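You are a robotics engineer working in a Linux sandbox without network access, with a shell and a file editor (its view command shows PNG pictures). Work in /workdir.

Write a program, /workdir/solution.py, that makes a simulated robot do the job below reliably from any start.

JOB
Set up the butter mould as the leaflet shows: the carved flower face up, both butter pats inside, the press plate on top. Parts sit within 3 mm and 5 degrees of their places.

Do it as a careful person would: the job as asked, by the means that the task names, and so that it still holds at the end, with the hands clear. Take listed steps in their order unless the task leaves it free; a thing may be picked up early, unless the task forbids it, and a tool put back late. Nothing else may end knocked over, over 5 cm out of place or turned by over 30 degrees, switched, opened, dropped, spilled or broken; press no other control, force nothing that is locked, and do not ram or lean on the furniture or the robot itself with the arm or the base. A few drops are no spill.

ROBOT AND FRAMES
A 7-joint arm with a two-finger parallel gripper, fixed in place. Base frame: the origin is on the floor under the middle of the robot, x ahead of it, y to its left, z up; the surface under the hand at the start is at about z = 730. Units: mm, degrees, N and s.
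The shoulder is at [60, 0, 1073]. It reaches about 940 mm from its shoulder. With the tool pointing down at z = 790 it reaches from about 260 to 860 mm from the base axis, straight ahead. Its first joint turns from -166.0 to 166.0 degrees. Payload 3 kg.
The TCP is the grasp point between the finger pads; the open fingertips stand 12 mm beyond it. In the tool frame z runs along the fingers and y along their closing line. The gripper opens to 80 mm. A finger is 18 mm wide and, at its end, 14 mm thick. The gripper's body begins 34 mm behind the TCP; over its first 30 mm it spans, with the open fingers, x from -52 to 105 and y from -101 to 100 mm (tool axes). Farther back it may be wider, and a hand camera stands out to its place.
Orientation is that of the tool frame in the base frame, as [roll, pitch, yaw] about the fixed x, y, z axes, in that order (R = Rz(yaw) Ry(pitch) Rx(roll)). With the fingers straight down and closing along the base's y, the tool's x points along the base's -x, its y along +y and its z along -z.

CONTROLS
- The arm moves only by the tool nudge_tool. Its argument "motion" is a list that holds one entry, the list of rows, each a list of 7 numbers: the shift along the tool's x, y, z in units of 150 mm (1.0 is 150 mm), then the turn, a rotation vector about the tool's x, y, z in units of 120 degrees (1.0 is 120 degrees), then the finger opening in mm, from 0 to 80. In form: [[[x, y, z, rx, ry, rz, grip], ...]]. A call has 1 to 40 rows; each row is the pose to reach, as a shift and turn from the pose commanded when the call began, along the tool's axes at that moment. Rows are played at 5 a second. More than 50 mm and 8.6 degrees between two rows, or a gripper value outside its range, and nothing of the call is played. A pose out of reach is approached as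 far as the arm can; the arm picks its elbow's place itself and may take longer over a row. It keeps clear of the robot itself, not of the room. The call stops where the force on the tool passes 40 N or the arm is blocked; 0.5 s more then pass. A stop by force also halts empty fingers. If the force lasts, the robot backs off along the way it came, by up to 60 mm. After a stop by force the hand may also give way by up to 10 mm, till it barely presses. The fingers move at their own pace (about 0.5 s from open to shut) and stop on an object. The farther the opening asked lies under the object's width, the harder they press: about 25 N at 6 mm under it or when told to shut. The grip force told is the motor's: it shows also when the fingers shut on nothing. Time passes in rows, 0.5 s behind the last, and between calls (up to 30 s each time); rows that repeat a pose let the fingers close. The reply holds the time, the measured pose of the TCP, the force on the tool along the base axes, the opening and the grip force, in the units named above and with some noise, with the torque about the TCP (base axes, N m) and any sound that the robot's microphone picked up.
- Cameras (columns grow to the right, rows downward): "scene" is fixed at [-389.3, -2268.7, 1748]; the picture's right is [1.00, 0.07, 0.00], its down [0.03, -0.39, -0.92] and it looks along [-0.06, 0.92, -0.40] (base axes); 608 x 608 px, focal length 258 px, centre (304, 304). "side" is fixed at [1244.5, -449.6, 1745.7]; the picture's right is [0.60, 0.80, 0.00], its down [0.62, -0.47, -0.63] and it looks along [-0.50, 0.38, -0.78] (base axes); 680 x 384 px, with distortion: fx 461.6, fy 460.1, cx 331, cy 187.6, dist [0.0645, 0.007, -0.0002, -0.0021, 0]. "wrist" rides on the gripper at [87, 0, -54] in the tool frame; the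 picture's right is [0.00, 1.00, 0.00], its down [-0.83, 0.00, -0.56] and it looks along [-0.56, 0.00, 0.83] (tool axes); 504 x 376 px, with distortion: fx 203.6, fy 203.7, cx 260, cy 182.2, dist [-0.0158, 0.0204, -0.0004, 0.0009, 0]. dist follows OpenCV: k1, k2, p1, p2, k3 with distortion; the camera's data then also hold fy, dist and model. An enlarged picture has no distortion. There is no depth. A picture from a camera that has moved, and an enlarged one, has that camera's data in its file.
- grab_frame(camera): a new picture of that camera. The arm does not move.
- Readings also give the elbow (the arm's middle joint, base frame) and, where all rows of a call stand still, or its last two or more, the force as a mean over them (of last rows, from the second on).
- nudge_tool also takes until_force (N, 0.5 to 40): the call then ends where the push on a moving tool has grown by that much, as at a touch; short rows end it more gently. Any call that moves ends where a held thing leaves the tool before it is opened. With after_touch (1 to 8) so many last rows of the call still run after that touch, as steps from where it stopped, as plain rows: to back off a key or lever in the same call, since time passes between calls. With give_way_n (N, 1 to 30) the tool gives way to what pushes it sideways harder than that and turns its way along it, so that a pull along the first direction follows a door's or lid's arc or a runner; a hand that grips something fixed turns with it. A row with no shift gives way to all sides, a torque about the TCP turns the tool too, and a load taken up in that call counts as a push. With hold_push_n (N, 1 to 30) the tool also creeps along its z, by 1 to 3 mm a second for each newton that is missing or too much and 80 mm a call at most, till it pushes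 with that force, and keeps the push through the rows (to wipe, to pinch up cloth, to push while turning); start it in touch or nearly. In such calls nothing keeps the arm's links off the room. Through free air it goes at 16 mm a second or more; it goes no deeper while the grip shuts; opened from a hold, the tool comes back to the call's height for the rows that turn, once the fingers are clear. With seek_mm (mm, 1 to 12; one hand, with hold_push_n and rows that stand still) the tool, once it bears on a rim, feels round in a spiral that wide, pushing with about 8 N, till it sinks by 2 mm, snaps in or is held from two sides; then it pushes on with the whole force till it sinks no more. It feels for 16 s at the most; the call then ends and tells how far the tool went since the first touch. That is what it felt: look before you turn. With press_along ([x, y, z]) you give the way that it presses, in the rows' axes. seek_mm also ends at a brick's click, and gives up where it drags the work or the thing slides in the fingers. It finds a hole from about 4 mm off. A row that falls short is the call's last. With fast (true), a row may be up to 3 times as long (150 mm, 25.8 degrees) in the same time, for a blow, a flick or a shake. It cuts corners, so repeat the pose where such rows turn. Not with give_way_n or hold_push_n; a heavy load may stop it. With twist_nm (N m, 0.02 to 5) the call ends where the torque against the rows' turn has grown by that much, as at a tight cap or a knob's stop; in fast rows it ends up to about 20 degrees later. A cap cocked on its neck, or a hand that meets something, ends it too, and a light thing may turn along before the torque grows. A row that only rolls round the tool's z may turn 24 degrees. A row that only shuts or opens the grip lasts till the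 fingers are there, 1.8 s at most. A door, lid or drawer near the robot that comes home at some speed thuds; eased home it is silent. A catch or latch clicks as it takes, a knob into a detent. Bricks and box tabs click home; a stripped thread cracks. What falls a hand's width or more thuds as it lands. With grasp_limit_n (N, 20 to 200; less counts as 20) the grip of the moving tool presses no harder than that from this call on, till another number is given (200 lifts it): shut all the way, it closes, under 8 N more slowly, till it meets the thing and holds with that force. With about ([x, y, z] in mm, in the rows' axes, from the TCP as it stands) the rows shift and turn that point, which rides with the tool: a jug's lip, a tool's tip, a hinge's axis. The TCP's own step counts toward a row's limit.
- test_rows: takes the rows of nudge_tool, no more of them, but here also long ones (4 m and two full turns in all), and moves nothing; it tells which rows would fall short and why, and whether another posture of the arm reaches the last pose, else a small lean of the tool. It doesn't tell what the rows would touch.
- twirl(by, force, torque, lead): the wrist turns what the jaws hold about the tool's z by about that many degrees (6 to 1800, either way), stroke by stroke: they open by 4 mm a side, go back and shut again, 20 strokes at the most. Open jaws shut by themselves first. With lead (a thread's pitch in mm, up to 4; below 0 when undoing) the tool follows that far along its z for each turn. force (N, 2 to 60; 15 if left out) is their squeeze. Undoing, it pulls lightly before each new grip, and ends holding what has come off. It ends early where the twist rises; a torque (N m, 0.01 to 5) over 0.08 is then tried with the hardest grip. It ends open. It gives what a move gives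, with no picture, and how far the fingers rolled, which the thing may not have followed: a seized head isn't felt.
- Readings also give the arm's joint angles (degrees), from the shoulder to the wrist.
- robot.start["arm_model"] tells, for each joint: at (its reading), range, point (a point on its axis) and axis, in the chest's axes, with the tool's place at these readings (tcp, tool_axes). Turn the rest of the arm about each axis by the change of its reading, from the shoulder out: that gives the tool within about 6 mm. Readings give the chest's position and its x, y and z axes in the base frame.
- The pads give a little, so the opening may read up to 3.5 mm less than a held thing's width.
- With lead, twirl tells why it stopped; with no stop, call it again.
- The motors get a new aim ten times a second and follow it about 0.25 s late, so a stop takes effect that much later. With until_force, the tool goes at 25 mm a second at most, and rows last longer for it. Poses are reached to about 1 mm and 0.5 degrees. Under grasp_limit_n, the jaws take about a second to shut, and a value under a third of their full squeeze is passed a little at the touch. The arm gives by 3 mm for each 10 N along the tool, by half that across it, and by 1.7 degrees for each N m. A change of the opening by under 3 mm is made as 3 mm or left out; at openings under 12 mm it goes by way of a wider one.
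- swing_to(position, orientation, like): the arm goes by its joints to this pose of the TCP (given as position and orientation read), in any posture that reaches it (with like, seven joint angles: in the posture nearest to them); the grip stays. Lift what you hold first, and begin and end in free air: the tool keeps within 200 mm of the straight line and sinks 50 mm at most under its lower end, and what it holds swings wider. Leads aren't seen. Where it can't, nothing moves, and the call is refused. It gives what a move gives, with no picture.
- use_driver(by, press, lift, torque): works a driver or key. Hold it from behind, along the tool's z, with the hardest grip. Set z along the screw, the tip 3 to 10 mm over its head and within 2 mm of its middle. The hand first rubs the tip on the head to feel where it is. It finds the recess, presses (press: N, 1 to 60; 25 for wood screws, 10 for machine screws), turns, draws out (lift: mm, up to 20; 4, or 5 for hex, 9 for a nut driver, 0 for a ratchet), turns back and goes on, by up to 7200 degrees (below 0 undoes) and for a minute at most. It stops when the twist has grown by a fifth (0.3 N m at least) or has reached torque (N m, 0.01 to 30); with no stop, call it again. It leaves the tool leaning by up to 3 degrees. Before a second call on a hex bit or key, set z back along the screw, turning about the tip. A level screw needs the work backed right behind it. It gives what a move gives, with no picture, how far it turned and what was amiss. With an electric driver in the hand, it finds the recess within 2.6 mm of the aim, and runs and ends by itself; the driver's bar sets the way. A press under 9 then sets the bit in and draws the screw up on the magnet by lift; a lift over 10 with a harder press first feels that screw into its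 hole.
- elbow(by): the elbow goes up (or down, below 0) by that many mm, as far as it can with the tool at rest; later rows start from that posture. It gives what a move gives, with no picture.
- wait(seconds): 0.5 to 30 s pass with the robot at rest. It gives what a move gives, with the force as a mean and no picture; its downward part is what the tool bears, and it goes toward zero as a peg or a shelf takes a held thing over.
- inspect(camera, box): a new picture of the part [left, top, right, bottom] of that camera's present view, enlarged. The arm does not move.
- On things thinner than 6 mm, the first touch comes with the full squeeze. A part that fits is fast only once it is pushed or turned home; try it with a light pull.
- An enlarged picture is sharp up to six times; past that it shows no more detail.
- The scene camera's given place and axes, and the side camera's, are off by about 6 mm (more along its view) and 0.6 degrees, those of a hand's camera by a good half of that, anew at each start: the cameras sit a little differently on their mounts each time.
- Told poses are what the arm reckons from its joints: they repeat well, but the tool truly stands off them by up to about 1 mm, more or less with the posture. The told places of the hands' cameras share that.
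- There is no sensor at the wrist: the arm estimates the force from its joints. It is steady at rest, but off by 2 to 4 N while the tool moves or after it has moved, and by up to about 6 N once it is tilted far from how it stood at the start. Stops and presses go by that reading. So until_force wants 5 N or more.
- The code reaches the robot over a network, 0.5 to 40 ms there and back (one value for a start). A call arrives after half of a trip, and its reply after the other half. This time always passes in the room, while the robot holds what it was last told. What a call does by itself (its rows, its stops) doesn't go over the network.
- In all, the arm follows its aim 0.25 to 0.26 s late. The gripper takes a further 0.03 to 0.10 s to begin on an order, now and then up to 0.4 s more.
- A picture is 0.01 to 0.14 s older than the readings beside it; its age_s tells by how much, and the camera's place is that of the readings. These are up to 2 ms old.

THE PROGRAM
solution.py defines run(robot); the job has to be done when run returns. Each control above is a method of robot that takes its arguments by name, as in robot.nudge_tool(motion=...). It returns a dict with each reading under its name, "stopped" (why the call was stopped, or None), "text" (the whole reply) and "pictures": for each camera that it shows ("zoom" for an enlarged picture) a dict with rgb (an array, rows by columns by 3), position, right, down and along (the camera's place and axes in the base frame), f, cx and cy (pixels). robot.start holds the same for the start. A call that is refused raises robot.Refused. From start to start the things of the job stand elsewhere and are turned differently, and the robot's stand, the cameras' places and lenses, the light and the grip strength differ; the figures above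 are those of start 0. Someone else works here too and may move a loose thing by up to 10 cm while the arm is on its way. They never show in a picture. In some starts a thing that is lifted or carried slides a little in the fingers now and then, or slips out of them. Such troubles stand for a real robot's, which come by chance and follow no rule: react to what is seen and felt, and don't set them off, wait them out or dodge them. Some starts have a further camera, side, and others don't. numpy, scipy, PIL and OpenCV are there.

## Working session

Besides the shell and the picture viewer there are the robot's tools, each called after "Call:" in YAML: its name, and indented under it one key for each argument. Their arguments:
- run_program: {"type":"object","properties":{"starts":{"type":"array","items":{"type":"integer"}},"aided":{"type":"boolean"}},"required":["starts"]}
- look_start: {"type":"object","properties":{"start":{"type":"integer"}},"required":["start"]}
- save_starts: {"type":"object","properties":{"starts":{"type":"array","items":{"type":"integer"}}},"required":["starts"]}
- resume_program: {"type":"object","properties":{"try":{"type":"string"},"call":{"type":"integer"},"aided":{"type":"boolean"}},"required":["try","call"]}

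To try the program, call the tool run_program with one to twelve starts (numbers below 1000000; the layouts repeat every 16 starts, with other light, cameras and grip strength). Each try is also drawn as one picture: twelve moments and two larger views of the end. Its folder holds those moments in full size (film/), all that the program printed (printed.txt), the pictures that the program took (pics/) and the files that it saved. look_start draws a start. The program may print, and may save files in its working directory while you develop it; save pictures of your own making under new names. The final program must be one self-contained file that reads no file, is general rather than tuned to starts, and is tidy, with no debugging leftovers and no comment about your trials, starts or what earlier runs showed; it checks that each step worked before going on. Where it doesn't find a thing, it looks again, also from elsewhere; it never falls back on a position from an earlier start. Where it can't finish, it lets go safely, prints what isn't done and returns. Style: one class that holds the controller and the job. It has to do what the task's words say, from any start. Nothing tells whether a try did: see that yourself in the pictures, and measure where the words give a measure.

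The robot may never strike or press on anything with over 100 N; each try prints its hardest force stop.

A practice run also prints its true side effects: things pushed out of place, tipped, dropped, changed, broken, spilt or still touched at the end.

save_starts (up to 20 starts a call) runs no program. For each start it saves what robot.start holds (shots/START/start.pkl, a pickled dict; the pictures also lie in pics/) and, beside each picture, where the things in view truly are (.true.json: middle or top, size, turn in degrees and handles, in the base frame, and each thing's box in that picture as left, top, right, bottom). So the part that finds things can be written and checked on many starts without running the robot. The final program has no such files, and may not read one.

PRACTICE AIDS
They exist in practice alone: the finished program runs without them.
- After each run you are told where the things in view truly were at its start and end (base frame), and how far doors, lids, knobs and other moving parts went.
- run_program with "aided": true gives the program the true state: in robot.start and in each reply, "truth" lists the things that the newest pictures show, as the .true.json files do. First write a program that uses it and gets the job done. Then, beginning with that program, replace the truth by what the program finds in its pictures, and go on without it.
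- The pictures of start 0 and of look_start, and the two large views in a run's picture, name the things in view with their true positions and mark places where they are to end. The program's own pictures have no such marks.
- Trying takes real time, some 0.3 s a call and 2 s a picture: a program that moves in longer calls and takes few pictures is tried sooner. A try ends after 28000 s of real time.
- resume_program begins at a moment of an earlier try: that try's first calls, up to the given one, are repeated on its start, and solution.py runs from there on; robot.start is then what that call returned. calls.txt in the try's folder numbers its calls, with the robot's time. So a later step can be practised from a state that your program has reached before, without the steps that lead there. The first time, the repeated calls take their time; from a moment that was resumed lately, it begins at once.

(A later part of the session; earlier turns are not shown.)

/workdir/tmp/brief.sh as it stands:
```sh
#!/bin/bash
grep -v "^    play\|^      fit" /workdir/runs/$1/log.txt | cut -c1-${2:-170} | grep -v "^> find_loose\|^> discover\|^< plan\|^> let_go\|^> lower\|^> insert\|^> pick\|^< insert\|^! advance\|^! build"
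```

```bash
cd /workdir; cat src/plan.py
```

```text
# ---------------------------------------------------------------- the arm's reach

DOWN = np.diag([-1.0, 1.0, -1.0])
UPPER_ARM, FOREARM, FOREARM_KINK, WRIST_OFFSET, FLANGE = 326.6, 392.8, 12.1, 88.0, 207.0
FULL_STRETCH, ROLL_RANGE = 711.0, (-200.0, 114.0)


def posture(tools, shoulder):
    """How the arm stands for tool poses, with its elbow up.

    Gives the distance from shoulder to wrist, the sines of the wrist's bend in the arm's plane and out of it,
    the last joint's angle, and coordinates to move by: position, tilt, and a yaw that never jumps.
    """
    axis = tools[..., :3, 2]
    wrist = hub = tools[..., :3, 3] - FLANGE * axis - shoulder
    for _ in range(4):
        stretch, ahead = np.sqrt(dot(wrist, wrist)), unit(wrist * [1, 1, 0])
        corner = np.arccos(np.clip((FOREARM ** 2 + stretch ** 2 - UPPER_ARM ** 2) / (2 * FOREARM * stretch), -1, 1))
        climb = np.arcsin(wrist[..., 2:] / stretch) - corner - np.radians(FOREARM_KINK)
        hinge, left = np.cross(np.cos(climb) * ahead + np.sin(climb) * UP, axis), np.cross(UP, ahead)
        bend = dot(hinge, left)
        outward = unit(np.cross(axis, hinge + np.maximum(0.15 - bend, 0) * left))
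        wrist = hub - WRIST_OFFSET * outward
    roll = wrap(heading((-outward[..., None, :] @ tools[..., :3, :3])[..., 0, :] * [1, -1, 0]) + 45) - 45
    tilt = unit(np.cross(-UP, axis)) * np.degrees(np.arccos(np.clip(-axis[..., 2:], -1, 1)))
    front = heading(Rotation.from_rotvec(-tilt, degrees=True).apply(-tools[..., :3, 0]))
    yaw = heading(hub) - roll
    coordinates = np.concatenate([tools[..., :3, 3], tilt, (yaw + wrap(front - yaw))[..., None]], -1)
    return Record(coordinates=coordinates, roll=roll, stretch=np.linalg.norm(wrist, axis=-1), bend=bend[..., 0],
                  skew=np.abs(dot(axis, left))[..., 0])


def strain(tools, shoulder):
    """A cost that grows near the arm's limits and is infinite past them."""
    arm = posture(tools, shoulder)
    spare = np.array([(arm.roll - ROLL_RANGE[0]) / 30, (ROLL_RANGE[1] - arm.roll) / 30,
                      (FULL_STRETCH - arm.stretch) / 15, (arm.stretch - 230) / 50,
                      (arm.bend + np.maximum(0.3 - 3 * arm.skew, -0.1)) / 0.25])
    return np.where(spare.min(0) < 0, np.inf, 1.3 * np.maximum(1 - spare, 0).sum(0) + np.abs(arm.roll) / 300)


def route(start, end, shoulder, stride):
    """Poses from one to another, at most a stride and a few degrees apart."""
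    first, last = (posture(tool, shoulder).coordinates for tool in (start, end))
    way = last - first
    angle = np.linalg.norm(way[3:6]) + abs(way[6])
    count = int(np.ceil(max(np.linalg.norm(way[:3]) / stride, angle / min(stride / 4, 8), 1)))
    stations = np.linspace(first, last, count + 1)[1:]
    return [from_step(at[:6]) @ turn("z", at[6]) @ pose(rotation=DOWN) for at in stations]


# ---------------------------------------------------------------- free space

MAP_CORNER, MAP_SIZE = np.array([-700, -520]), (1400, 1000)


def height_map(board, bodies):
    """The height of the highest thing over each square mm on and round the work board."""
    heights = np.full(MAP_SIZE, -BOARD_THICKNESS, np.float32)
    for body in bodies:
        corners = carry(inverse(board), corners_of(body))[:, :2] - MAP_CORNER
        low, high = (np.clip(np.rint(end), 0, MAP_SIZE).astype(int) for end in (corners.min(0), corners.max(0) + 1))
        to_body, above = inverse(body.pose) @ board, 500
        starts = carry(to_body, lattice(*map(np.arange, low + MAP_CORNER, high + MAP_CORNER), [above]))
        enter, leave = ray_spans(starts.astype(np.float32), -to_body[:3, 2].astype(np.float32),
                                 body.shape.boxes.astype(np.float32))
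        patch = heights[low[0]:high[0], low[1]:high[1]]
        np.maximum(patch, np.where(enter < leave, above - enter, -np.inf).max(1).reshape(patch.shape), out=patch)
    return Record(board=board, heights=heights)


def widened(ground, margin):
    """A height map in which everything is wider by a margin."""
    disc = cv2.getStructuringElement(cv2.MORPH_ELLIPSE if margin < 10 else cv2.MORPH_RECT, (2 * margin + 1,) * 2)
    return Record(board=ground.board, heights=cv2.dilate(ground.heights, disc))


def headroom(ground, frames, points):
    """For each frame, the least height over the ground of the points that ride with it."""
    frames = (inverse(ground.board) @ frames).astype(np.float32)
    placed = frames[..., :3, :3] @ points.T.astype(np.float32) + frames[..., :3, 3:]
    x, y = (np.clip(np.rint(placed[..., k, :]) - MAP_CORNER[k], 0, MAP_SIZE[k] - 1).astype(int) for k in (0, 1))
    return (placed[..., 2, :] - ground.heights[x, y]).min(-1)


@lru_cache(maxsize=100)
def hand_points(gap, lens):
    """Points on the hand's outside, closer together on its lower end."""
    boxes = hand_boxes(gap, lens)
    fine, coarse = surface(boxes, 9)[0], surface(boxes, 25)[0]
    return np.vstack([fine[fine[:, 2] > -60], coarse[coarse[:, 2] <= -60]])


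def free_spots(ground, near, shoulder, count):
    """Some level, empty places on the work board or before it, the handiest first."""
    places = lattice(range(-330, 400, 30), range(-290, 60, 20))
    x, y = (places - MAP_CORNER).astype(int).T
    patches = [ground.heights[i - 45:i + 45, j - 45:j + 45] for i, j in zip(x, y)]
    places = carry(ground.board, np.c_[places, ground.heights[x, y]])
    crowding = widened(ground, 90).heights[x, y] + widened(ground, 160).heights[x, y]
    reach = np.linalg.norm((places - shoulder)[:, :2], axis=1)
    spots = []
    for at in np.argsort(np.linalg.norm(places - near, axis=1) + 3 * np.abs(reach - 500) + 2 * crowding):
        if len(spots) == count:
            break
        if np.ptp(patches[at]) < 1 and all(np.linalg.norm(places[at] - spot) > 90 for spot in spots):
            spots.append(places[at])
    return spots


# ---------------------------------------------------------------- grips

# The ways to hold each part: the closing line, the width there, and the middle of that width.
HOLDS = {
    "flower": [(Y, 54, 0), (Z, 14, 7)],
    "side": [(Y, 12, 0), (Z, 76, 38)],
    "end": [(X, 10, 0), (Y, 65, 0), (Z, 66, 33)],
    "clamp": [(X, 16, 0), (Y, 12, 47), (Y, 12, -47), (Z, 28, 38)],
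    "pat": [(Y, 50, 0), (X, 49, 0), (Z, 42, 21)],
    "press": [(turn("z", angle)[:3, 0], 32, 0) for angle in range(0, 180, 30)],
}
HALF_WAY = {"flower": "y", "side": "y", "clamp": "x"}
PAD = lattice(np.linspace(-7.5, 7.5, 6), [0], np.linspace(-5, 10.5, 9))


@lru_cache(maxsize=None)
def grips_for(kind, hold, up):
    """Tool poses in a part's frame for one of its holds, coming from about the given side, and their costs."""
    shape, (closing, width, middle), up = SHAPES[kind], HOLDS[kind][hold], np.array(up)
    across, top = np.cross(closing, up), (shape.bounds @ up).max()
    if kind == "press":
        places = (KNOB_HEIGHT - 1) * Z + np.outer([0, 3, -3], np.cross(closing, Z))
    else:
        sideways = np.arange(0, np.ptp(shape.bounds @ across) / 2 - 4, 7)
        places = middle * closing + shape.middle @ across * across + lattice(
            np.r_[-sideways[:0:-1], sideways], top + np.r_[7.5, 6.5, 5.5, 4.5:-12:-1.5, -12:-38:-5]) @ [across, up]
    pitches = np.arange(-60, 61, 7.5)
    turns = Rotation.from_rotvec(pitches[:, None] * closing, degrees=True).as_matrix()
    grips = np.tile(np.eye(4), (len(places), len(pitches), 2, 1, 1))
    grips[..., :3, :3] = turns[:, None] @ [np.c_[-s * across, s * closing, -up] for s in BOTH]
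    grips[..., :3, 3] = places[:, None, None]
    grips = grips.reshape(-1, 4, 4)
    if kind == "press":
        return grips, np.linalg.norm(grips[:, :2, 3], axis=1)
    pads = (grips[:, :3, :3] @ PAD.T + grips[:, :3, 3:]).transpose(0, 2, 1)
    core = shape.bounds + np.array([[1], [-1]]) * min(shape.bevel, 3) * (1 - np.abs(closing))
    faces = [pads + s * (width / 2 - 0.5) * closing for s in BOTH]
    cover = np.min([(inside(face, shape.boxes) & inside(face, core[None])).mean(1) for face in faces], axis=0)
    cost = 4 * (1 - cover) + np.abs(top - grips[:, :3, 3] @ up - 22) / 40
    enough = cover > (0.27 if up[2] > 0 else 0.11)
    return grips[enough], cost[enough]


def effort(tools, middle, shoulder):
    """The cost of tool poses for holding a part with the given middle: the arm's strain, the tilt and the lever."""
    tilt = np.degrees(np.arccos(np.clip(-tools[..., 2, 2], -1, 1)))
    lever = np.linalg.norm((tools[..., :3, 3] - middle)[..., :2], axis=-1)
    arm = np.maximum(strain(tools, shoulder), strain(shift(z=70) @ tools, shoulder))
    return np.where(tilt > 62, np.inf, arm + tilt / 36 + (tilt / 50) ** 4 + lever / 50)


def with_margins(ground, least=2):
    return widened(ground, least), widened(ground, 7)


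def way_out(closing):
    """The most upward direction square to a closing line."""
    return unit(UP - closing[2] * closing)


def own_ground(part, closing):
    """The height map of a part alone, as fingers meet it that come in square to one of its closing lines."""
    closing = part.pose[:3, :3] @ closing
    away = way_out(closing)
    return height_map(pose(middle_of(part) - 300 * away, np.c_[closing, np.cross(away, closing), away]), [part])


def room_for(tools, grounds, gaps, lens):
    """For each tool pose the best of some finger openings, widest first, and a cost for want of room."""
    costs = []
    for gap, price in zip(gaps, (0, 0.3, 1.2)):
        hand = hand_points(gap, lens)
        free = np.all([headroom(narrow, tools, hand) > 1.2 for narrow, _ in grounds], axis=0)
        tight = np.any([headroom(wide, tools, hand[hand[:, 2] < -10]) < 5 for _, wide in grounds], axis=0)
        costs.append(np.where(free, price, np.inf) + tight)
    return np.array(gaps)[np.argmin(costs, axis=0)], np.min(costs, axis=0)


def best_placing(shape, grips, costs, width, targets, grounds, shoulder, lens):
    """The cheapest pair of one of some grips and one of some poses to set a part down in."""
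    best = Record(cost=np.inf)
    for target in targets:
        totals = costs + effort(target @ grips, carry(target, shape.middle), shoulder)
        some = np.flatnonzero(totals < best.cost)
        if len(some):
            gaps, extra = room_for(target @ grips[some], [grounds], np.minimum([width + 12, width + 7], 80), lens)
            at = (totals[some] + extra).argmin()
            if totals[some[at]] + extra[at] < best.cost:
                best = Record(cost=totals[some[at]] + extra[at], choice=some[at], target=target, release=gaps[at])
    return best


def plan_transfer(part, targets, ground, shoulder, lens, failed_tools=()):
    """The best way to take a part from where it is to one of some target poses; None if there is none.

    The ground is the height map without the part. A board in a rack may be made to lean.
    Tool poses like those that have failed before cost more.
    """
    best, ground, up = Record(cost=np.inf), with_margins(ground), upward_axis(part.pose)
    for (hold, (closing, width, _)), lean in product(enumerate(HOLDS[part.kind]), (0, 3, -3, 5, -5, 7, -7)):
        fitting = [target for target in targets if abs(closing @ target[2, :3]) < 0.5]
        if abs(closing @ part.pose[2, :3]) > 0.8 or not fitting or abs(lean) > (best.cost if part.racked else 0):
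            continue
        top = upward_axis(part.pose * np.r_[1 - np.abs(closing), 1]) if part.kind != "press" else Z
        sides = {tuple(side) for side in (top, *map(upward_axis, fitting)) if side @ top > -0.5}
        grips, costs = map(np.concatenate, zip(*(grips_for(part.kind, hold, side) for side in sides)))
        tools = part.pose @ from_step(np.r_[0, 0, 0, lean * np.cross(closing, up)]) @ grips
        costs = costs + abs(lean) + effort(tools, middle_of(part), shoulder)
        for failed in failed_tools:
            costs += 4 * np.exp(-(np.square((tools - failed)[:, :3] / (0.4, 0.4, 0.4, 20)).sum((1, 2))))
        order, grounds = np.argsort(costs), [ground, with_margins(own_ground(part, closing), 1)]
        for batch in np.array_split(order, len(order) // 300 + 1):
            if not costs[batch[0]] < best.cost:
                break
            gaps = np.minimum(width + 2.4 * abs(lean) + np.r_[24, 14, 8], 80)
            gaps, extra = room_for(tools[batch], grounds, gaps, lens)
            plan = best_placing(part.shape, grips[batch], costs[batch] + extra, width, fitting, ground, shoulder, lens)
            if plan.cost < best.cost:
                best, at = plan, batch[plan.choice]
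                best.grip, best.tool, best.width, best.opening = grips[at], tools[at], width, gaps[plan.choice]
    return best if np.isfinite(best.cost) else None


def spare_places(part, stances, ground, shoulder, count=5):
    """Poses in which a part could stand on a few free spots."""
    level = pose(rotation=ground.board[:3, :3])
    spots = free_spots(ground, middle_of(part), shoulder, count)
    places = np.array([resting(part.shape, level @ turn("z", yaw) @ stance, spot)
                       for spot, stance, yaw in product(spots, stances, range(0, 360, 45))]).reshape(-1, 4, 4)
    return places[headroom(widened(ground, 15), places, part.shape.skin) > -1]


def with_alike(kind, places):
    return [place @ turned for place, turned in product(places, alike(kind))]


def next_stances(part):
    """The stances that bring a part one step nearer to upright: on its end, if it can't be righted at once."""
    on_end = [turn(HALF_WAY[part.kind], angle) for angle in (90, -90) if part.kind in HALF_WAY]
    if on_end and not upright(part) and not upward_axis(on_end[0]) @ upward_axis(part.pose):
        return on_end
    return [np.eye(4)]


def handy_places(part, stances, ground, shoulder, lens):
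    """Spare places for a part; if it is not upright there, only those from which it is easy to take further."""
    places, costs = spare_places(part, stances, ground, shoulder, 2), []
    for place in places:
        there = Record(kind=part.kind, shape=part.shape, pose=place, racked=False)
        if upright(there):
            return with_alike(part.kind, spare_places(part, stances, ground, shoulder))
        targets = with_alike(part.kind, spare_places(there, next_stances(there), ground, shoulder, 1))
        plan = plan_transfer(there, targets, ground, shoulder, lens)
        costs.append(plan.cost if plan else np.inf)
    return with_alike(part.kind, places[np.array(costs) < min(costs, default=0) + 1.5])


def steps_into_the_open(top, height, length, ground, shoulder, lens):
    """Level steps, the shortest first, after which the hand has room to grip a flat part with the given top."""
    steps = lattice(range(-240, 241, 20), range(-240, 241, 20), [0], [0], [0], range(-90, 91, 30))
    steps = steps[np.argsort(np.linalg.norm(steps * [1, 1, 0, 0, 0, 3], axis=1))[1:]]
    centre = pose(top[:3, 3])
    ends = centre @ np.array([from_step(step) for step in steps]) @ inverse(centre) @ top
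    grips = np.vstack([ends @ turn("z", 90) @ shift(0.15 * s * length, 0, min(height - 15, 0)) for s in BOTH])
    roomy = headroom(widened(ground, 12), grips, hand_points(80, lens)) > 0
    return steps[(roomy & (posture(grips, shoulder).stretch < FULL_STRETCH - 15)).reshape(2, -1).any(0)]


def plan_slide(part, ground, shoulder, lens, target=None):
    """How to slide a flat part with the fingertips on its top; None if there is no way.

    It goes to a target, or else into the open; a leaning part sinks flat as it goes.
    The ground is the height map without it.
    """
    sizes, middle = np.ptp(part.shape.bounds, axis=0), middle_of(part)
    up = upward_axis(part.pose / np.r_[sizes ** 0.25, 1])
    height, (width, length) = sizes @ np.abs(up), np.sort(sizes[up == 0])
    if height > width + 2 or part.kind == "press":
        return None
    flat = shift(z=corners_of(part)[:, 2].min() + height / 2 - middle[2]) @ levelled(part.pose, middle, up)
    along, centre, opening = np.eye(3)[(sizes * (up == 0)).argmax()], pose(middle), np.clip(length - 56, 0, 70)
    top = flat @ pose(part.shape.middle + height / 2 * up, np.c_[np.cross(up, along), along, -up])
    tools = np.array([top @ turn("z", yaw) @ turn("y", pitch) @ shift(9 * np.sign(pitch), 0, -12)
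                      for pitch, yaw in product((0, 15, -15), (0, 180))])
    tools = tools[np.argsort(effort(tools, middle, shoulder))]
    skin, hand, grounds = carry(part.pose, part.shape.skin), hand_points(opening, lens), with_margins(ground)
    lifts = -headroom(height_map(ground.board, [part]), tools, hand)
    if target is None:
        steps = steps_into_the_open(top, height, length, ground, shoulder, lens)
    else:
        steps = [to_step(inverse(centre) @ target @ inverse(flat) @ centre) * [1, 1, 0, 0, 0, 1]]
    for step in steps:
        distance = np.linalg.norm(step[:2])
        shares = np.linspace(0, 1, int(max(distance / (3 if lifts.min() > 5 else 8), abs(step[5]) / 4)) + 2)
        moves = centre @ np.array([from_step(step * share) for share in shares]) @ inverse(centre)
        if target is None and headroom(grounds[0], moves[2:], skin).min(initial=0) < -4:
            continue
        for way, lift in zip(moves @ tools[:, None], lifts):
            room = headroom(grounds[target is None], way, hand) + lift * np.maximum(1 - shares * distance / 40, 0)
            if np.isfinite(strain(way, shoulder)).all() and room.min() > 2:
                return Record(way=shift(z=lift) @ way, sinking=lift, opening=opening, places=moves @ flat)
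    return None
```

```bash
cd /workdir; ls runs/038_start3013 runs/038_start3013/film | head -40; cat tmp/judge.py; cat tmp/t57.py; cat tmp/t59.py
```

```text
runs/038_start3013:
calls.txt
film
film.png
log.txt
pics
printed.txt
rec.pkl
solution.py

runs/038_start3013/film:
00_0s.png
01_38s.png
02_62s.png
03_132s.png
04_166s.png
05_236s.png
06_294s.png
07_412s.png
08_512s.png
09_718s.png
10_841s.png
11_983s.png
import sys,numpy as np
SEATS={'f':([(0,0)],777),'s':([(0,34),(0,-34)],798),'e':([(59.5,0),(-59.5,0)],803),'c':([(84,0),(-84,0)],826),'b':([(26.5,0),(-26.5,0)],805),'p':([(0,0)],853)}
def judge(line):
    name,*items=line.split(';'); sx,sy,sa=map(float,items[0].split()); r=np.exp(-1j*np.radians(sa)); worst=(0,''); ang=0; turns=[]
    for it in items[1:]:
        k,*v=it.split(); x,y,z,a=map(float,v); q=(x-sx+1j*(y-sy))*r
        d=min(np.hypot(abs(q-complex(*s)),z-SEATS[k][1]) for s in SEATS[k][0]); worst=max(worst,(round(float(d),1),k))
        ang=max(ang,abs((a-sa+90)%180-90))
        if k=='s': turns.append(abs((a-sa-(180 if q.imag>0 else 0)+180)%360-180)<5)
    print(name,'parts',len(items)-1,'worst mm',worst,'worst deg',ang,'grooves inward',all(turns))
for l in sys.stdin:
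    if l.strip(): judge(l.strip())
import re,glob,numpy as np
num=lambda s:np.array([float(x) for x in s.split()])
rows=[]
for f in sorted(glob.glob('/workdir/runs/0[23]*/log.txt')):
    if int(f.split('/')[3][:3])<35: continue
    L=open(f).read().split('\n'); kind=None; seat=low=grip=None; first=None
    for l in L:
        m=re.match(r'> advance (\w+)',l)
        if m: kind=m[1]; low=None
        if kind!='press': continue
        m=re.match(r'< plan cost=\S+ grip=\[(.*?)\]',l)
        if m: grip=num(m[1])
        m=re.match(r'< see_work seat \[(.*?)\]',l)
        if m: seat=num(m[1])
        m=re.match(r'< lower True \[(.*?)\]',l)
        if m: low=num(m[1])
        m=re.match(r'\s+fit#\d+ press v \[\d+, \d+, \d+\] \[(.*?)\]',l)
        if m and low is not None:
            p=num(m[1]); rows.append((f.split('/')[3],np.hypot(*grip[3:5]),grip[5],*seat[:2],*low[:3],*p[:3])); low=None
for r in rows: print(r[0],' '.join(f'{x:6.1f}' for x in r[1:]))
a=np.array([r[1:] for r in rows]); print(len(a),a.mean(0).round(2),a.std(0).round(2))
import re,glob,numpy as np
num=lambda s:np.array([float(x) for x in s.split()])
rows=[]
for f in sorted(glob.glob('/workdir/runs/0[23]*/log.txt')):
    if int(f.split('/')[3][:3])<28: continue
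    L=open(f).read().split('\n'); kind=None; seat=low=grip=None
    for l in L:
        m=re.match(r'> advance (\w+)',l)
        if m: kind=m[1]; low=None
        if kind!='pat': continue
        m=re.match(r'< plan cost=\S+ grip=\[(.*?)\]',l)
        if m: grip=num(m[1])
        m=re.match(r'< see_work seat \[(.*?)\]',l)
        if m: seat=num(m[1])
        m=re.match(r'< lower True \[(.*?)\]',l)
        if m: low=num(m[1]); 
        m=re.match(r'\s+fit#\d+ pat v \[\d+, \d+, \d+\] \[(.*?)\]',l)
        if m and low is not None:
            T=num(m[1])
            from scipy.spatial.transform import Rotation as R
            mid=T[:3]+R.from_rotvec(T[3:],degrees=True).apply([0,0,21]); lm=low[:3]+R.from_rotvec(low[3:],degrees=True).apply([0,0,21])
            if mid[0]*seat[0]>0:
                s=np.sign(seat[0]); rows.append((f.split('/')[3],s,np.hypot(*grip[3:5]),s*lm[0]-26.5,lm[1],lm[2]-65,s*mid[0]-26.5,mid[1])); low=None
for r in rows: print(r[0],' '.join(f'{x:6.1f}' for x in r[1:]))
a=np.array([r[1:] for r in rows]); np.set_printoptions(suppress=True); print(len(a),np.median(a,0).round(2),a.std(0).round(2))
```

```bash
cd /workdir; sed -n 215,252p runs/038_start3013/log.txt | cut -c1-200; echo ...; sed -n '1100,$p' runs/038_start3013/log.txt | grep -v "play 1 " | cut -c1-170 | tail -90
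```

```text
    play 5 [214.55 118.34  96.62] err [-0.24  0.16  0.34] gap=80.0 g=0.1 F=[-1.6, -1.9, 0.6] str=656 J=[-16, 51, -2, 75, 2, 53, -18] 
    play 5 u [214.84 118.4   69.72] err [-0.24 -0.04  0.16] gap=80.0 g=0.1 F=[-0.7, -0.1, 0.5] str=658 J=[-16, 54, -2, 75, 2, 51, -18] 
      fit#96 flower v [26] [215.27 118.12   1.49  -0.17  -1.02 179.42] d [-0.26  0.2   0.62 -0.51 -0.08 -0.  ] s=0.99 e=0.08 n=132
      fit#97 flower v [26] [215.29 118.51   0.87  -0.28  -0.22 179.39] d [-0.01 -0.46  0.01 -0.01 -0.   -0.04] s=0.99 e=0.30 n=110
    play 4 [214.74 118.3   69.52] err [-0.07  0.07  0.31] gap=49.9 g=0.1 F=[-0.7, 0.0, 0.4] str=658 J=[-16, 54, -2, 75, 2, 51, -18] 
    play 7 u [214.96 118.3   29.42] err [ 0.15  0.23 -0.04] gap=49.9 g=0.1 F=[0.2, -1.0, 1.8] str=663 J=[-16, 59, -2, 73, 2, 49, -18] 
    play 6 p h [214.97 119.4   26.82] err [-0.95  0.25  2.57] gap=49.9 g=0.0 F=[-0.7, 0.4, 7.1] str=664 J=[-16, 59, -2, 72, 3, 49, -18] 
    play 9 p h [215.47 117.8   26.82] err [ 0.42 -0.56  0.  ] gap=49.9 g=0.0 F=[-2.3, -1.8, 8.8] str=662 J=[-12, 59, -8, 73, 8, 49, 9] 
    play 4 [215.52 117.17  42.42] err [ 0.77 -0.78  4.4 ] gap=49.9 g=0.0 F=[-0.4, -0.7, 0.3] str=660 J=[-12, 57, -8, 74, 8, 50, 9] 
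    play 4 [215.86 117.25  92.92] err [-0.43 -0.33 -0.5 ] gap=80.0 g=0.0 F=[-0.2, -1.0, 1.2] str=656 J=[-12, 52, -8, 76, 8, 53, 9] 
      fit#98 flower v [27] [215.27 117.77   1.63  -0.15  -1.15 178.93] d [ 0.36  0.09  0.08 -0.16  0.17 -0.28] s=0.99 e=0.05 n=144
      fit#99 flower v [27] [215.25 117.59  15.63   1.67 179.89   1.15] d [ 0.41 -0.13 -0.08 -0.16 -0.17  0.28] s=0.99 e=0.05 n=144
      fit#100 flower v [27] [215.27 117.77   1.65  -0.02  -1.27 178.97] d [ 0.39  0.03 -0.01  0.55  0.66 -0.38] s=0.99 e=0.06 n=140
      fit#101 flower v [27] [215.27 117.57  15.65   1.61 179.98   1.27] d [ 0.55  0.11  0.01  0.55 -0.66  0.38] s=0.99 e=0.06 n=140
      fit#102 flower v [27] [215.28 117.8    1.56  -0.3   -1.42 178.92] d [ 0.41  0.04  0.23  0.79 -0.25 -0.04] s=0.99 e=0.05 n=110
      fit#103 flower v [27] [215.24 117.58  15.56   1.69 179.8    1.43] d [ 0.35  0.16 -0.23  0.79  0.25  0.04] s=0.99 e=0.05 n=110
      fit#104 flower v [27] [215.39 118.11   0.87  -0.29  -0.22 178.83] d [-0.1  -0.4   0.01 -0.01  0.   -0.09] s=0.99 e=0.28 n=110
< slide True [215.39 118.11   0.87  -0.29  -0.22 178.83]
> advance flower t=192 call=99 cpu=102
< plan none
> make_way flower t=192 call=99 cpu=103
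> carry_aside flower  t=192 call=99 cpu=103
< plan none
< carry_aside False
> slide flower t=192 call=99 cpu=105
    play 5 [215.05 118.14  97.22] err [-0.25  0.04 -0.22] gap=80.0 g=0.1 F=[-1.1, 0.3, 1.9] str=656 J=[-15, 51, -3, 75, 3, 53, -18] 
    play 5 u [214.74 118.    69.62] err [-0.05  0.44  0.26] gap=80.0 g=0.0 F=[0.7, -0.6, 0.6] str=658 J=[-16, 54, -3, 75, 3, 51, -18] 
      fit#105 flower v [28] [215.22 117.97   1.49  -0.23  -0.76 178.86] d [ 0.17  0.14  0.62 -0.34 -0.04  0.03] s=0.99 e=0.06 n=144
      fit#106 flower v [28] [215.25 118.37   0.87  -0.28  -0.22 178.85] d [-0.02 -0.44  0.01 -0.01 -0.   -0.02] s=0.99 e=0.27 n=110
    play 4 [214.74 118.    69.72] err [-0.03  0.3   0.08] gap=49.9 g=0.1 F=[0.7, -0.6, 0.6] str=658 J=[-16, 54, -3, 75, 3, 51, -18] 
    play 7 u [214.76 117.9   29.21] err [0.41 0.39 0.16] gap=49.9 g=0.1 F=[0.8, -1.2, -0.4] str=662 J=[-16, 58, -3, 73, 3, 49, -18] 
    play 6 p h [215.27 119.1   26.82] err [-0.8  -0.09  2.51] gap=49.9 g=0.0 F=[-0.5, -1.7, 1.0] str=664 J=[-16, 59, -3, 72, 3, 49, -18] stopped in row 7: the force on the tool passed its limit at 
! slide: RuntimeError('the arm was stopped: stopped in row 7: the force on the tool passed its limit at 40 N (the readings are from after the stop); the commanded pose is now the measured one')
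! make_way: RuntimeError('the arm was stopped: stopped in row 7: the force on the tool passed its limit at 40 N (the readings are from after the stop); the commanded pose is now the measured one')
! advance: RuntimeError('the arm was stopped: stopped in row 7: the force on the tool passed its limit at 40 N (the readings are from after the stop); the commanded pose is now the measured one')
! build: RuntimeError('the arm was stopped: stopped in row 7: the force on the tool passed its limit at 40 N (the readings are from after the stop); the commanded pose is now the measured one')
> free_hand t=206 call=105 cpu=107
    play 4 [215.17 119.    26.82] err [0.1 0.1 0. ] gap=57.9 g=0.1 F=[-1.0, -1.5, 0.3] str=664 J=[-16, 59, -3, 72, 3, 49, -18] 
...
< misfit pat [2.03 0.85]
      fit#437 pat v [152, 154, 156] [-26.74   0.7   43.94  -0.43   0.26  -0.08] d [-0.24  0.7  -0.06 -0.43  0.26 -0.08] s=0.81 e=0.23 n=113
< misfit pat [0.87 0.51]
      fit#438 clamp v [152, 154, 156] [  83.05   -0.17   59.97    0.06   -0.26 -179.72] d [ 0.95  0.17 -0.03  0.16  0.04  0.28] s=0.95 e=0.38 n=391
< misfit clamp [0.97 0.33]
      fit#439 clamp v [152, 154, 156] [-84.39  -0.06  60.18  -0.48   0.5   -0.52] d [-0.39 -0.06  0.18 -0.48  0.5  -0.52] s=0.98 e=0.29 n=392
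< misfit clamp [0.25 0.87]
      fit#440 end v [152, 154, 156] [57.27 -0.25 31.72 -0.51  2.    0.22] d [-2.23 -0.25  1.72 -0.51  2.    0.22] s=0.84 e=0.38 n=167
< misfit end [1.48 2.08]
      fit#441 end v [152, 154, 156] [-59.59  -1.76  29.58  -0.51   0.38   0.01] d [-0.09 -1.76 -0.42 -0.51  0.38  0.01] s=0.97 e=0.34 n=146
< misfit end [1.49 0.64]
< survey 
   side [  0.  34.  20.  -0.  -0. 180.] seat=0 racked=False
   side [ -0. -34.  20.   0.   0.  -0.] seat=1 racked=False
   end [59.5 -0.  30.   0.   0.  -0. ] seat=0 racked=False
   end [-59.5   0.   30.    0.    0.   -0. ] seat=1 racked=False
   pat [26.5  0.  44.   0.   0.  -0. ] seat=0 racked=False
   pat [-26.5  -0.   44.    0.    0.   -0. ] seat=1 racked=False
   clamp [ 84.   0.  60.   0.  -0. 180.] seat=0 racked=False
   clamp [-84.  -0.  60.   0.   0.  -0.] seat=1 racked=False
   flower [-0. -0. 30.  0.  0. -0.] seat=0 racked=False
   press [353.59 136.64  -0.69  -0.13   0.17 105.16] seat=None racked=False
> advance press t=919 call=532 cpu=172
< plan cost=1.19 grip=[  0.     0.    41.    -3.93 -14.65 -29.83] w=32 open=56.0 rel=44 target=[ -0.   0.  86.   0.  -0. 180.]
> pick press   t=919 call=532 cpu=172
    play 19 [353.61 136.76 157.97] err [ 0.43 -0.13  0.09] gap=79.7 g=0.0 F=[0.5, 0.2, 0.6] str=674 J=[-4, 60, -37, 66, 44, 52, -31] 
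    play 9 u [354.11 136.6  108.87] err [ 0.11 -0.62 -0.61] gap=79.7 g=0.1 F=[0.9, 0.0, 2.0] str=676 J=[-15, 59, -18, 66, 26, 43, -25] 
      fit#442 press v [157] [354.   136.01   0.17  -0.74  -0.7  105.23] d [-0.72 -0.23  0.86 -0.92 -0.04  0.07] s=0.94 e=0.12 n=137
      fit#443 press v [157] [353.96 136.25  -0.69  -0.14   0.17 105.35] d [ 0.26 -0.17  0.   -0.   -0.    0.12] s=0.94 e=0.24 n=137
< plan cost=1.19 grip=[  0.     0.    41.    -3.93 -14.65 -29.83] w=32 open=56.0 rel=44 target=[ -0.   0.  86.   0.  -0. 180.]
    play 4 [354.01 136.6  108.97] err [ 0.07 -0.33 -0.53] gap=55.7 g=0.0 F=[0.9, -0.1, 2.0] str=676 J=[-15, 59, -18, 66, 26, 43, -25] 
    play 13 u [354.42 136.67  40.77] err [-0.49 -0.37 -0.34] gap=55.7 g=0.0 F=[0.5, 0.4, 0.7] str=685 J=[-17, 67, -16, 62, 26, 40, -26] 
    play 4 [354.52 136.57  40.87] err [-0.3  -0.38 -0.36] gap=32.0 g=17.2 F=[0.1, -0.1, 0.5] str=684 J=[-17, 67, -16, 62, 26, 40, -26] 
    play 5 [353.71 136.73  58.77] err [-0.09  0.53 -0.18] gap=32.0 g=16.7 F=[0.7, -1.3, -1.1] str=681 J=[-16, 64, -16, 63, 26, 40, -25] 
< pick gap=32.0 at [ 786.62 -363.04  739.94   -0.     -0.     15.38]
> insert  0 t=938 call=540 cpu=173
    play 20 [ 22.15   9.58 173.2 ] err [-0.6  -0.83 -1.36] gap=32.0 g=17.0 F=[-1.1, -0.4, -0.9] str=493 J=[-6, 18, 1, 121, 22, 36, -77] 
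      fit#444 press v [158] [  0.09   0.57 131.36  -0.02   0.86 179.88] d [-0.2   0.09  0.69  0.45  0.18 -0.19] s=0.92 e=0.26 n=132
      fit#445 press v [158] [  0.23   0.47 131.48  -0.19   1.11 179.84] d [-0.34  0.2   0.82  0.61  0.3  -0.23] s=0.91 e=0.27 n=132
      fit#446 mould v [158] d [-0.57 -0.13  0.32  0.15 -0.07 -0.1 ] s=0.91 e=0.37 n=418
      fit#447 side v [158] [   0.61   34.25   20.11   -0.01   -0.1  -179.98] d [-0.61 -0.25  0.11  0.06 -0.01  0.02] s=0.86 e=0.33 n=84
      fit#448 side v [158] [  0.16 -34.08  20.05   0.13  -0.     0.1 ] d [ 0.16 -0.08  0.05  0.13 -0.    0.1 ] s=0.91 e=0.30 n=102
< see_work seat [ 0.39  0.04 86.   -0.   -0.   -0.05] grip [  0.34   0.07  40.87  -4.35 -15.15 -29.58]
    play 3 u [ -0.41   0.36 159.02] err [-0.61 -0.12  0.01] gap=32.0 g=17.7 F=[0.7, 1.7, -0.4] str=482 J=[-6, 19, 3, 123, 24, 33, -82] 
      fit#449 press v [159] [ -0.25   0.48 118.02   0.15   0.67 179.91] d [ 0.06 -0.12 -0.13  0.32  0.07 -0.09] s=0.95 e=0.20 n=132
      fit#450 press v [159] [ -0.24   0.49 117.98   0.06   0.71 179.89] d [ 0.06 -0.13 -0.17  0.35  0.13 -0.11] s=0.95 e=0.19 n=132
      fit#451 mould v [159] d [-0.16 -0.02  0.06  0.17 -0.04  0.02] s=0.91 e=0.36 n=409
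      fit#452 side v [159] [   0.64   34.11   20.16    0.02   -0.29 -180.  ] d [-0.64 -0.11  0.16  0.19  0.02  0.  ] s=0.99 e=0.31 n=78
      fit#453 side v [159] [ -0.03 -34.03  20.06   0.12  -0.01   0.05] d [-0.03 -0.03  0.06  0.12 -0.01  0.05] s=0.92 e=0.27 n=102
< see_work seat [ 0.29  0.08 86.   -0.   -0.   -0.12] grip [  0.22   0.43  40.99  -4.63 -15.31 -29.45]
    play 4 u [  0.08  -0.02 141.08] err [-0.17 -0.29 -0.04] gap=32.0 g=17.3 F=[-0.1, -1.2, -0.5] str=480 J=[-6, 20, 4, 124, 25, 30, -84] 
      fit#454 press v [160] [  0.99   0.49 100.34  -0.29  -0.39 179.95] d [-0.51  0.01  0.24 -0.11 -0.08  0.05] s=0.91 e=0.22 n=132
      fit#455 press v [160] [  1.02   0.46 100.47  -0.16  -0.48 179.97] d [-0.54  0.04  0.37 -0.17 -0.16  0.07] s=0.92 e=0.23 n=132
      fit#456 mould v [160] d [ 0.27  0.3   0.28  0.15  0.02 -0.06] s=0.87 e=0.36 n=400
      fit#457 side v [160] [   0.68   34.29   20.12   -0.01   -0.15 -179.99] d [-0.68 -0.29  0.12  0.1  -0.01  0.01] s=0.86 e=0.37 n=62
      fit#458 side v [160] [ -0.05 -34.01  20.05   0.12  -0.01   0.07] d [-0.05 -0.01  0.05  0.12 -0.01  0.07] s=0.93 e=0.25 n=102
< see_work seat [ 0.31  0.12 86.    0.   -0.   -0.12] grip [  0.79   0.34  40.75  -4.55 -15.21 -29.51]
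    play 20 u [ -2.25  -1.19 136.26] err [-0.4  -0.07 -0.15] gap=32.0 g=17.6 F=[-1.8, -2.1, -1.4] str=479 J=[-6, 21, 4, 124, 25, 29, -84] 
    play 20 u [ -0.25   0.21 131.56] err [ 0.02 -0.46 -0.58] gap=32.0 g=17.7 F=[-0.4, -1.9, -1.5] str=483 J=[-7, 22, 4, 123, 25, 30, -84] 
      fit#459 press v [161] [ -0.11   0.54  90.98   0.48  -1.99 179.98] d [ 0.49 -0.22  0.48 -1.59 -0.22 -0.  ] s=0.98 e=0.16 n=80
      fit#460 press v [161] [  -0.61    0.89   90.82   -1.22    2.86 -179.89] d [ 0.99 -0.57  0.32 -2.14 -0.69  0.08] s=0.86 e=0.23 n=109
      fit#461 mould v [161] d [-0.62 -0.37  0.16  0.22  0.01  0.06] s=0.89 e=0.35 n=386
      fit#462 side v [161] [   0.66   34.5    20.18    0.02   -0.31 -179.87] d [-0.66 -0.5   0.18  0.2   0.01  0.13] s=0.91 e=0.28 n=57
      fit#463 side v [161] [ -0.08 -34.03  20.06   0.12  -0.01   0.13] d [-0.08 -0.03  0.06  0.12 -0.01  0.13] s=0.96 e=0.18 n=101
< see_work seat [ 0.28  0.29 86.    0.   -0.   -0.05] grip [  0.46  -0.56  40.27  -3.07 -14.58 -29.7 ]
> lower  0  t=957 call=551 cpu=174
    play 7 u [  0.09  -1.28 127.38] err [-1.38 -0.25 -4.92] gap=32.0 g=17.3 F=[0.4, -2.9, 1.7] str=480 J=[-7, 22, 5, 124, 26, 29, -84] stopped in row 7: the force on the 
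< lower True [  0.27  -0.81  87.11   0.61  -2.3  179.56]
< insert held at [  0.27  -0.81  87.11   0.61  -2.3  179.56]
> let_go  t=960 call=553 cpu=174
    play 4 [  0.09  -1.28 127.38] err [-0.  0.  0.] gap=44.2 g=0.0 F=[0.5, -2.6, 0.8] str=480 J=[-7, 22, 5, 124, 26, 29, -84] 
    play 6 [  0.18  -1.76 161.39] err [0.61 0.48 0.74] gap=44.2 g=0.0 F=[-1.2, -2.0, 0.2] str=479 J=[-6, 18, 4, 124, 24, 32, -82] 
    play 3 [ -0.03  -1.58 206.69] err [0.18 0.43 0.27] gap=80.0 g=0.1 F=[0.6, -0.3, -0.3] str=481 J=[-6, 13, 3, 123, 22, 38, -80] 
> check_placed press 0 t=965 call=556 cpu=174
> check_mould t=965 call=556 cpu=174
    play 20 [-28.73 -34.39 291.2 ] err [ 0.29 -0.61  0.01] gap=80.0 g=0.1 F=[0.0, -0.8, 0.9] str=494 J=[8, 4, -6, 120, 0, 56, 73] 
    play 12 [  6.69 -52.56 291.28] err [-0.21  0.45  0.01] gap=80.0 g=0.1 F=[-0.8, 0.3, 0.2] str=479 J=[4, 1, -6, 124, 0, 56, -16] 
    play 13 [ 27.35 -13.64 291.14] err [-0.49 -0.08  0.01] gap=80.0 g=0.0 F=[0.3, -0.4, -0.2] str=516 J=[0, 7, -4, 116, 0, 57, -113] 
      fit#464 mould v [163, 165, 167] d [ 0.87  0.35  0.11  0.19 -0.09  0.09] s=0.85 e=0.56 n=1979
      fit#465 mould v [163] d [ 0.02  0.27 -1.22  0.01  0.32 -0.03] s=0.93 e=0.55 n=649
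      fit#466 mould v [165] d [-0.04  0.41 -0.2   0.47 -0.28 -0.12] s=0.85 e=0.47 n=714
      fit#467 mould v [167] d [ 0.52 -0.1   0.83 -0.15  0.03  0.05] s=0.94 e=0.44 n=593
      fit#468 press v [163, 165, 167] [ -1.15  -1.35  86.32  -0.35   0.02 179.5 ] d [ 0.44  0.95  0.26  0.05  0.33 -0.41] s=0.96 e=0.17 n=308
< misfit press [1.81 0.55]
      fit#469 clamp v [163, 165, 167] [  83.34   -0.19   59.28   -0.11    0.03 -179.55] d [ 0.66  0.19 -0.72 -0.02 -0.07  0.45] s=0.91 e=0.44 n=359
< misfit clamp [0.79 0.46]
      fit#470 clamp v [163, 165, 167] [-84.43  -0.72  60.16  -0.65   0.59  -0.23] d [-0.43 -0.72  0.16 -0.65  0.59 -0.23] s=0.98 e=0.28 n=389
< misfit clamp [0.46 0.91]
> free_hand t=980 call=568 cpu=176
    play 4 [ 27.1  -14.3  291.24] err [-0.3   0.03 -0.03] gap=80.0 g=0.2 F=[0.3, -0.3, -0.2] str=515 J=[0, 7, -4, 116, 0, 57, -113] 
```

```bash
cd /workdir; bash tmp/brief.sh 038_start3013 150 | sed -n 1,110p
```

```text
> build  t=0 call=0 cpu=0
> first_survey t=0 call=0 cpu=0
> find_mould t=0 call=0 cpu=0
< find_mould [650.1   -9.27 740.05   0.04   0.25 -89.99] E=[-1.41 -1.33 -2.54  0.17 -0.3  -0.06] tint=[-0.04 -0.81  4.36] board=[-1.53 10.13 -0.07  0.
< find_loose pat [177.49  -4.16   1.49  -0.27  -0.16  85.96] mid [ 646.05 -186.72  761.98] s=1.00 c=1.00 e=0.30 n=475
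< find_loose pat [ 195.48 -180.25   -9.14   -0.23   -0.53  -71.16] mid [ 470.08 -204.71  751.71] s=0.99 c=1.00 e=0.32 n=391
< find_loose clamp [252.36 -82.77   0.24   0.46  -0.59 119.86] mid [ 567.16 -261.76  765.68] s=0.94 c=1.00 e=0.50 n=827
< find_loose clamp [288.12  -1.24   0.65   1.09  -1.4   58.23] mid [ 648.26 -297.17  765.77] s=0.88 c=1.00 e=0.45 n=620
< find_loose flower [ 211.59  118.13    1.2     0.2     2.75 -176.96] mid [ 768.07 -220.85  747.29] s=0.93 c=1.00 e=0.35 n=707
< find_loose press [354.4  137.27   0.26  -2.68  -4.14 105.03] mid [ 787.23 -363.04  747.83] s=0.88 c=1.00 e=0.43 n=361
< first_survey 
   side [-255.01   37.04    2.03    0.09   -0.29   -0.07] seat=None racked=True
   side [-254.88   93.12    1.75    0.2    -0.46   -0.23] seat=None racked=True
   end [-262.41  -65.15    1.73    0.18   -0.16   -0.13] seat=None racked=True
   end [-318.08  -65.18    1.67    0.21   -0.01    0.39] seat=None racked=True
   pat [177.63  -3.82   0.48  -0.03  -0.25  85.74] seat=None racked=False
   pat [ 195.62 -180.18   -9.87    0.23   -0.08  -70.97] seat=None racked=False
   clamp [252.59 -83.03   0.51  -0.1   -0.26 119.86] seat=None racked=False
   clamp [287.45  -2.21   0.81   0.04  -0.24  58.09] seat=None racked=False
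   flower [ 211.68  118.07    0.86    0.29    0.23 -177.04] seat=None racked=False
   press [353.37 136.69   1.33  -0.07  -0.26 105.26] seat=None racked=False
> advance flower t=85 call=59 cpu=83
> make_way flower t=85 call=59 cpu=83
> carry_aside flower  t=85 call=59 cpu=83
< carry_aside False
> slide flower t=85 call=59 cpu=85
< slide True [ 212.87  118.43    0.86    0.29    0.21 -177.98]
> advance flower t=132 call=69 cpu=87
> make_way flower t=132 call=69 cpu=88
> carry_aside flower  t=132 call=69 cpu=88
< carry_aside False
> slide flower t=132 call=69 cpu=90
< slide True [ 213.84  118.68    0.87    0.29    0.22 -179.31]
> advance flower t=152 call=79 cpu=92
> make_way flower t=152 call=79 cpu=93
> carry_aside flower  t=152 call=79 cpu=93
< carry_aside False
> slide flower t=152 call=79 cpu=95
< slide True [215.01 118.32   0.87  -0.29  -0.22 179.42]
> advance flower t=172 call=89 cpu=97
> make_way flower t=172 call=89 cpu=98
> carry_aside flower  t=172 call=89 cpu=98
< carry_aside False
> slide flower t=172 call=89 cpu=100
< slide True [215.39 118.11   0.87  -0.29  -0.22 178.83]
> advance flower t=192 call=99 cpu=102
> make_way flower t=192 call=99 cpu=103
> carry_aside flower  t=192 call=99 cpu=103
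< carry_aside False
> slide flower t=192 call=99 cpu=105
! slide: RuntimeError('the arm was stopped: stopped in row 7: the force on the tool passed its limit at 40 N (the readings are from after the stop); t
! make_way: RuntimeError('the arm was stopped: stopped in row 7: the force on the tool passed its limit at 40 N (the readings are from after the stop)
> free_hand t=206 call=105 cpu=107
> build  t=212 call=107 cpu=107
> survey  t=212 call=107 cpu=107
< survey 
   side [-254.88   37.1     2.16    0.03   -0.13   -0.05] seat=None racked=True
   side [-254.78   93.18    1.82    0.14   -0.29   -0.21] seat=None racked=True
   end [-262.24  -65.09    1.99    0.12    0.01   -0.11] seat=None racked=True
   end [-317.91  -65.15    2.1     0.14    0.15    0.41] seat=None racked=True
   pat [177.34  -3.58  -0.6    0.05  -0.07  86.22] seat=None racked=False
   pat [ 195.74 -179.99  -10.81    0.07    0.03  -71.16] seat=None racked=False
   clamp [252.74 -82.83  -0.68   0.02  -0.09 119.94] seat=None racked=False
   clamp [287.64  -1.9   -0.58   0.06  -0.05  58.07] seat=None racked=False
   flower [214.59 118.67  -0.45  -0.02  -0.13 178.92] seat=None racked=False
   press [353.52 137.14  -0.41   0.04  -0.09 105.2 ] seat=None racked=False
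> advance flower t=242 call=130 cpu=109
> make_way flower t=242 call=130 cpu=110
> carry_aside flower  t=242 call=130 cpu=110
< carry_aside False
> slide flower t=242 call=130 cpu=112
< slide True [215.06 117.41  -0.45  -0.03  -0.12 177.55]
> advance flower t=263 call=140 cpu=114
> make_way flower t=263 call=140 cpu=115
> carry_aside flower  t=263 call=140 cpu=115
< carry_aside False
> slide flower t=263 call=140 cpu=117
< slide True [215.02 117.16  -0.45  -0.03  -0.12 176.64]
> advance flower t=283 call=150 cpu=119
> make_way flower t=283 call=150 cpu=120
> carry_aside flower  t=283 call=150 cpu=120
< carry_aside False
> slide flower t=283 call=150 cpu=122
< slide True [215.26 117.35  -0.45  -0.03  -0.12 175.82]
> advance flower t=304 call=160 cpu=124
> make_way flower t=304 call=160 cpu=125
> carry_aside flower  t=304 call=160 cpu=125
< carry_aside False
> slide flower t=304 call=160 cpu=127
< slide True [215.13 117.55  -0.45  -0.03  -0.12 174.69]
> advance flower t=324 call=170 cpu=130
< pick gap=53.4 at [ 767.35 -224.19  739.96   -0.      0.     84.81]
< see_work seat [-0.  0. 30.  0. -0. -0.] grip [-41.45  -0.7   18.74  -0.05   0.13 179.66]
< see_work seat [-0.  0. 30. -0.  0.  0.] grip [-41.48  -0.54  19.03  -0.08   0.11 179.67]
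< see_work seat [ 0.  0. 30.  0. -0.  0.] grip [-41.32  -0.59  18.97   0.31   0.07 179.7 ]
< see_work seat [ 0.  0. 30.  0.  0.  0.] grip [-41.2   -0.55  18.89   0.52   0.01 179.74]
< lower True [ 0.33  0.43 31.   -0.19 -0.17  0.11]
> check_placed flower 0 t=365 call=194 cpu=132
> check_mould t=365 call=194 cpu=132
< misfit flower [0.46 1.77]
> advance side t=381 call=207 cpu=133
< pick gap=12.2 at [743.33 245.76 742.11  -0.01  -0.02 -90.02]
< see_work seat [  0. -34.  20.   0.  -0.   0.] grip [   0.26   -0.57   53.97    0.37    0.21 -179.94]
< see_work seat [  0. -34.  20.   0.   0.  -0.] grip [   0.56   -0.73   53.45    0.3     0.2  -179.91]
< see_work seat [  0. -34.  20.  -0.   0.   0.] grip [   1.13   -0.59   53.97    0.98    0.19 -179.9 ]
< see_work seat [  0. -34.  20.  -0.   0.  -0.] grip [  0.65  -0.63  54.31  -2.35  -0.21 179.97]
< lower True [ -0.43 -33.59  19.89   0.16   0.58   0.09]
> check_placed side 1 t=426 call=229 cpu=136
> check_mould t=426 call=229 cpu=136
< misfit side [0.79 0.44]
```

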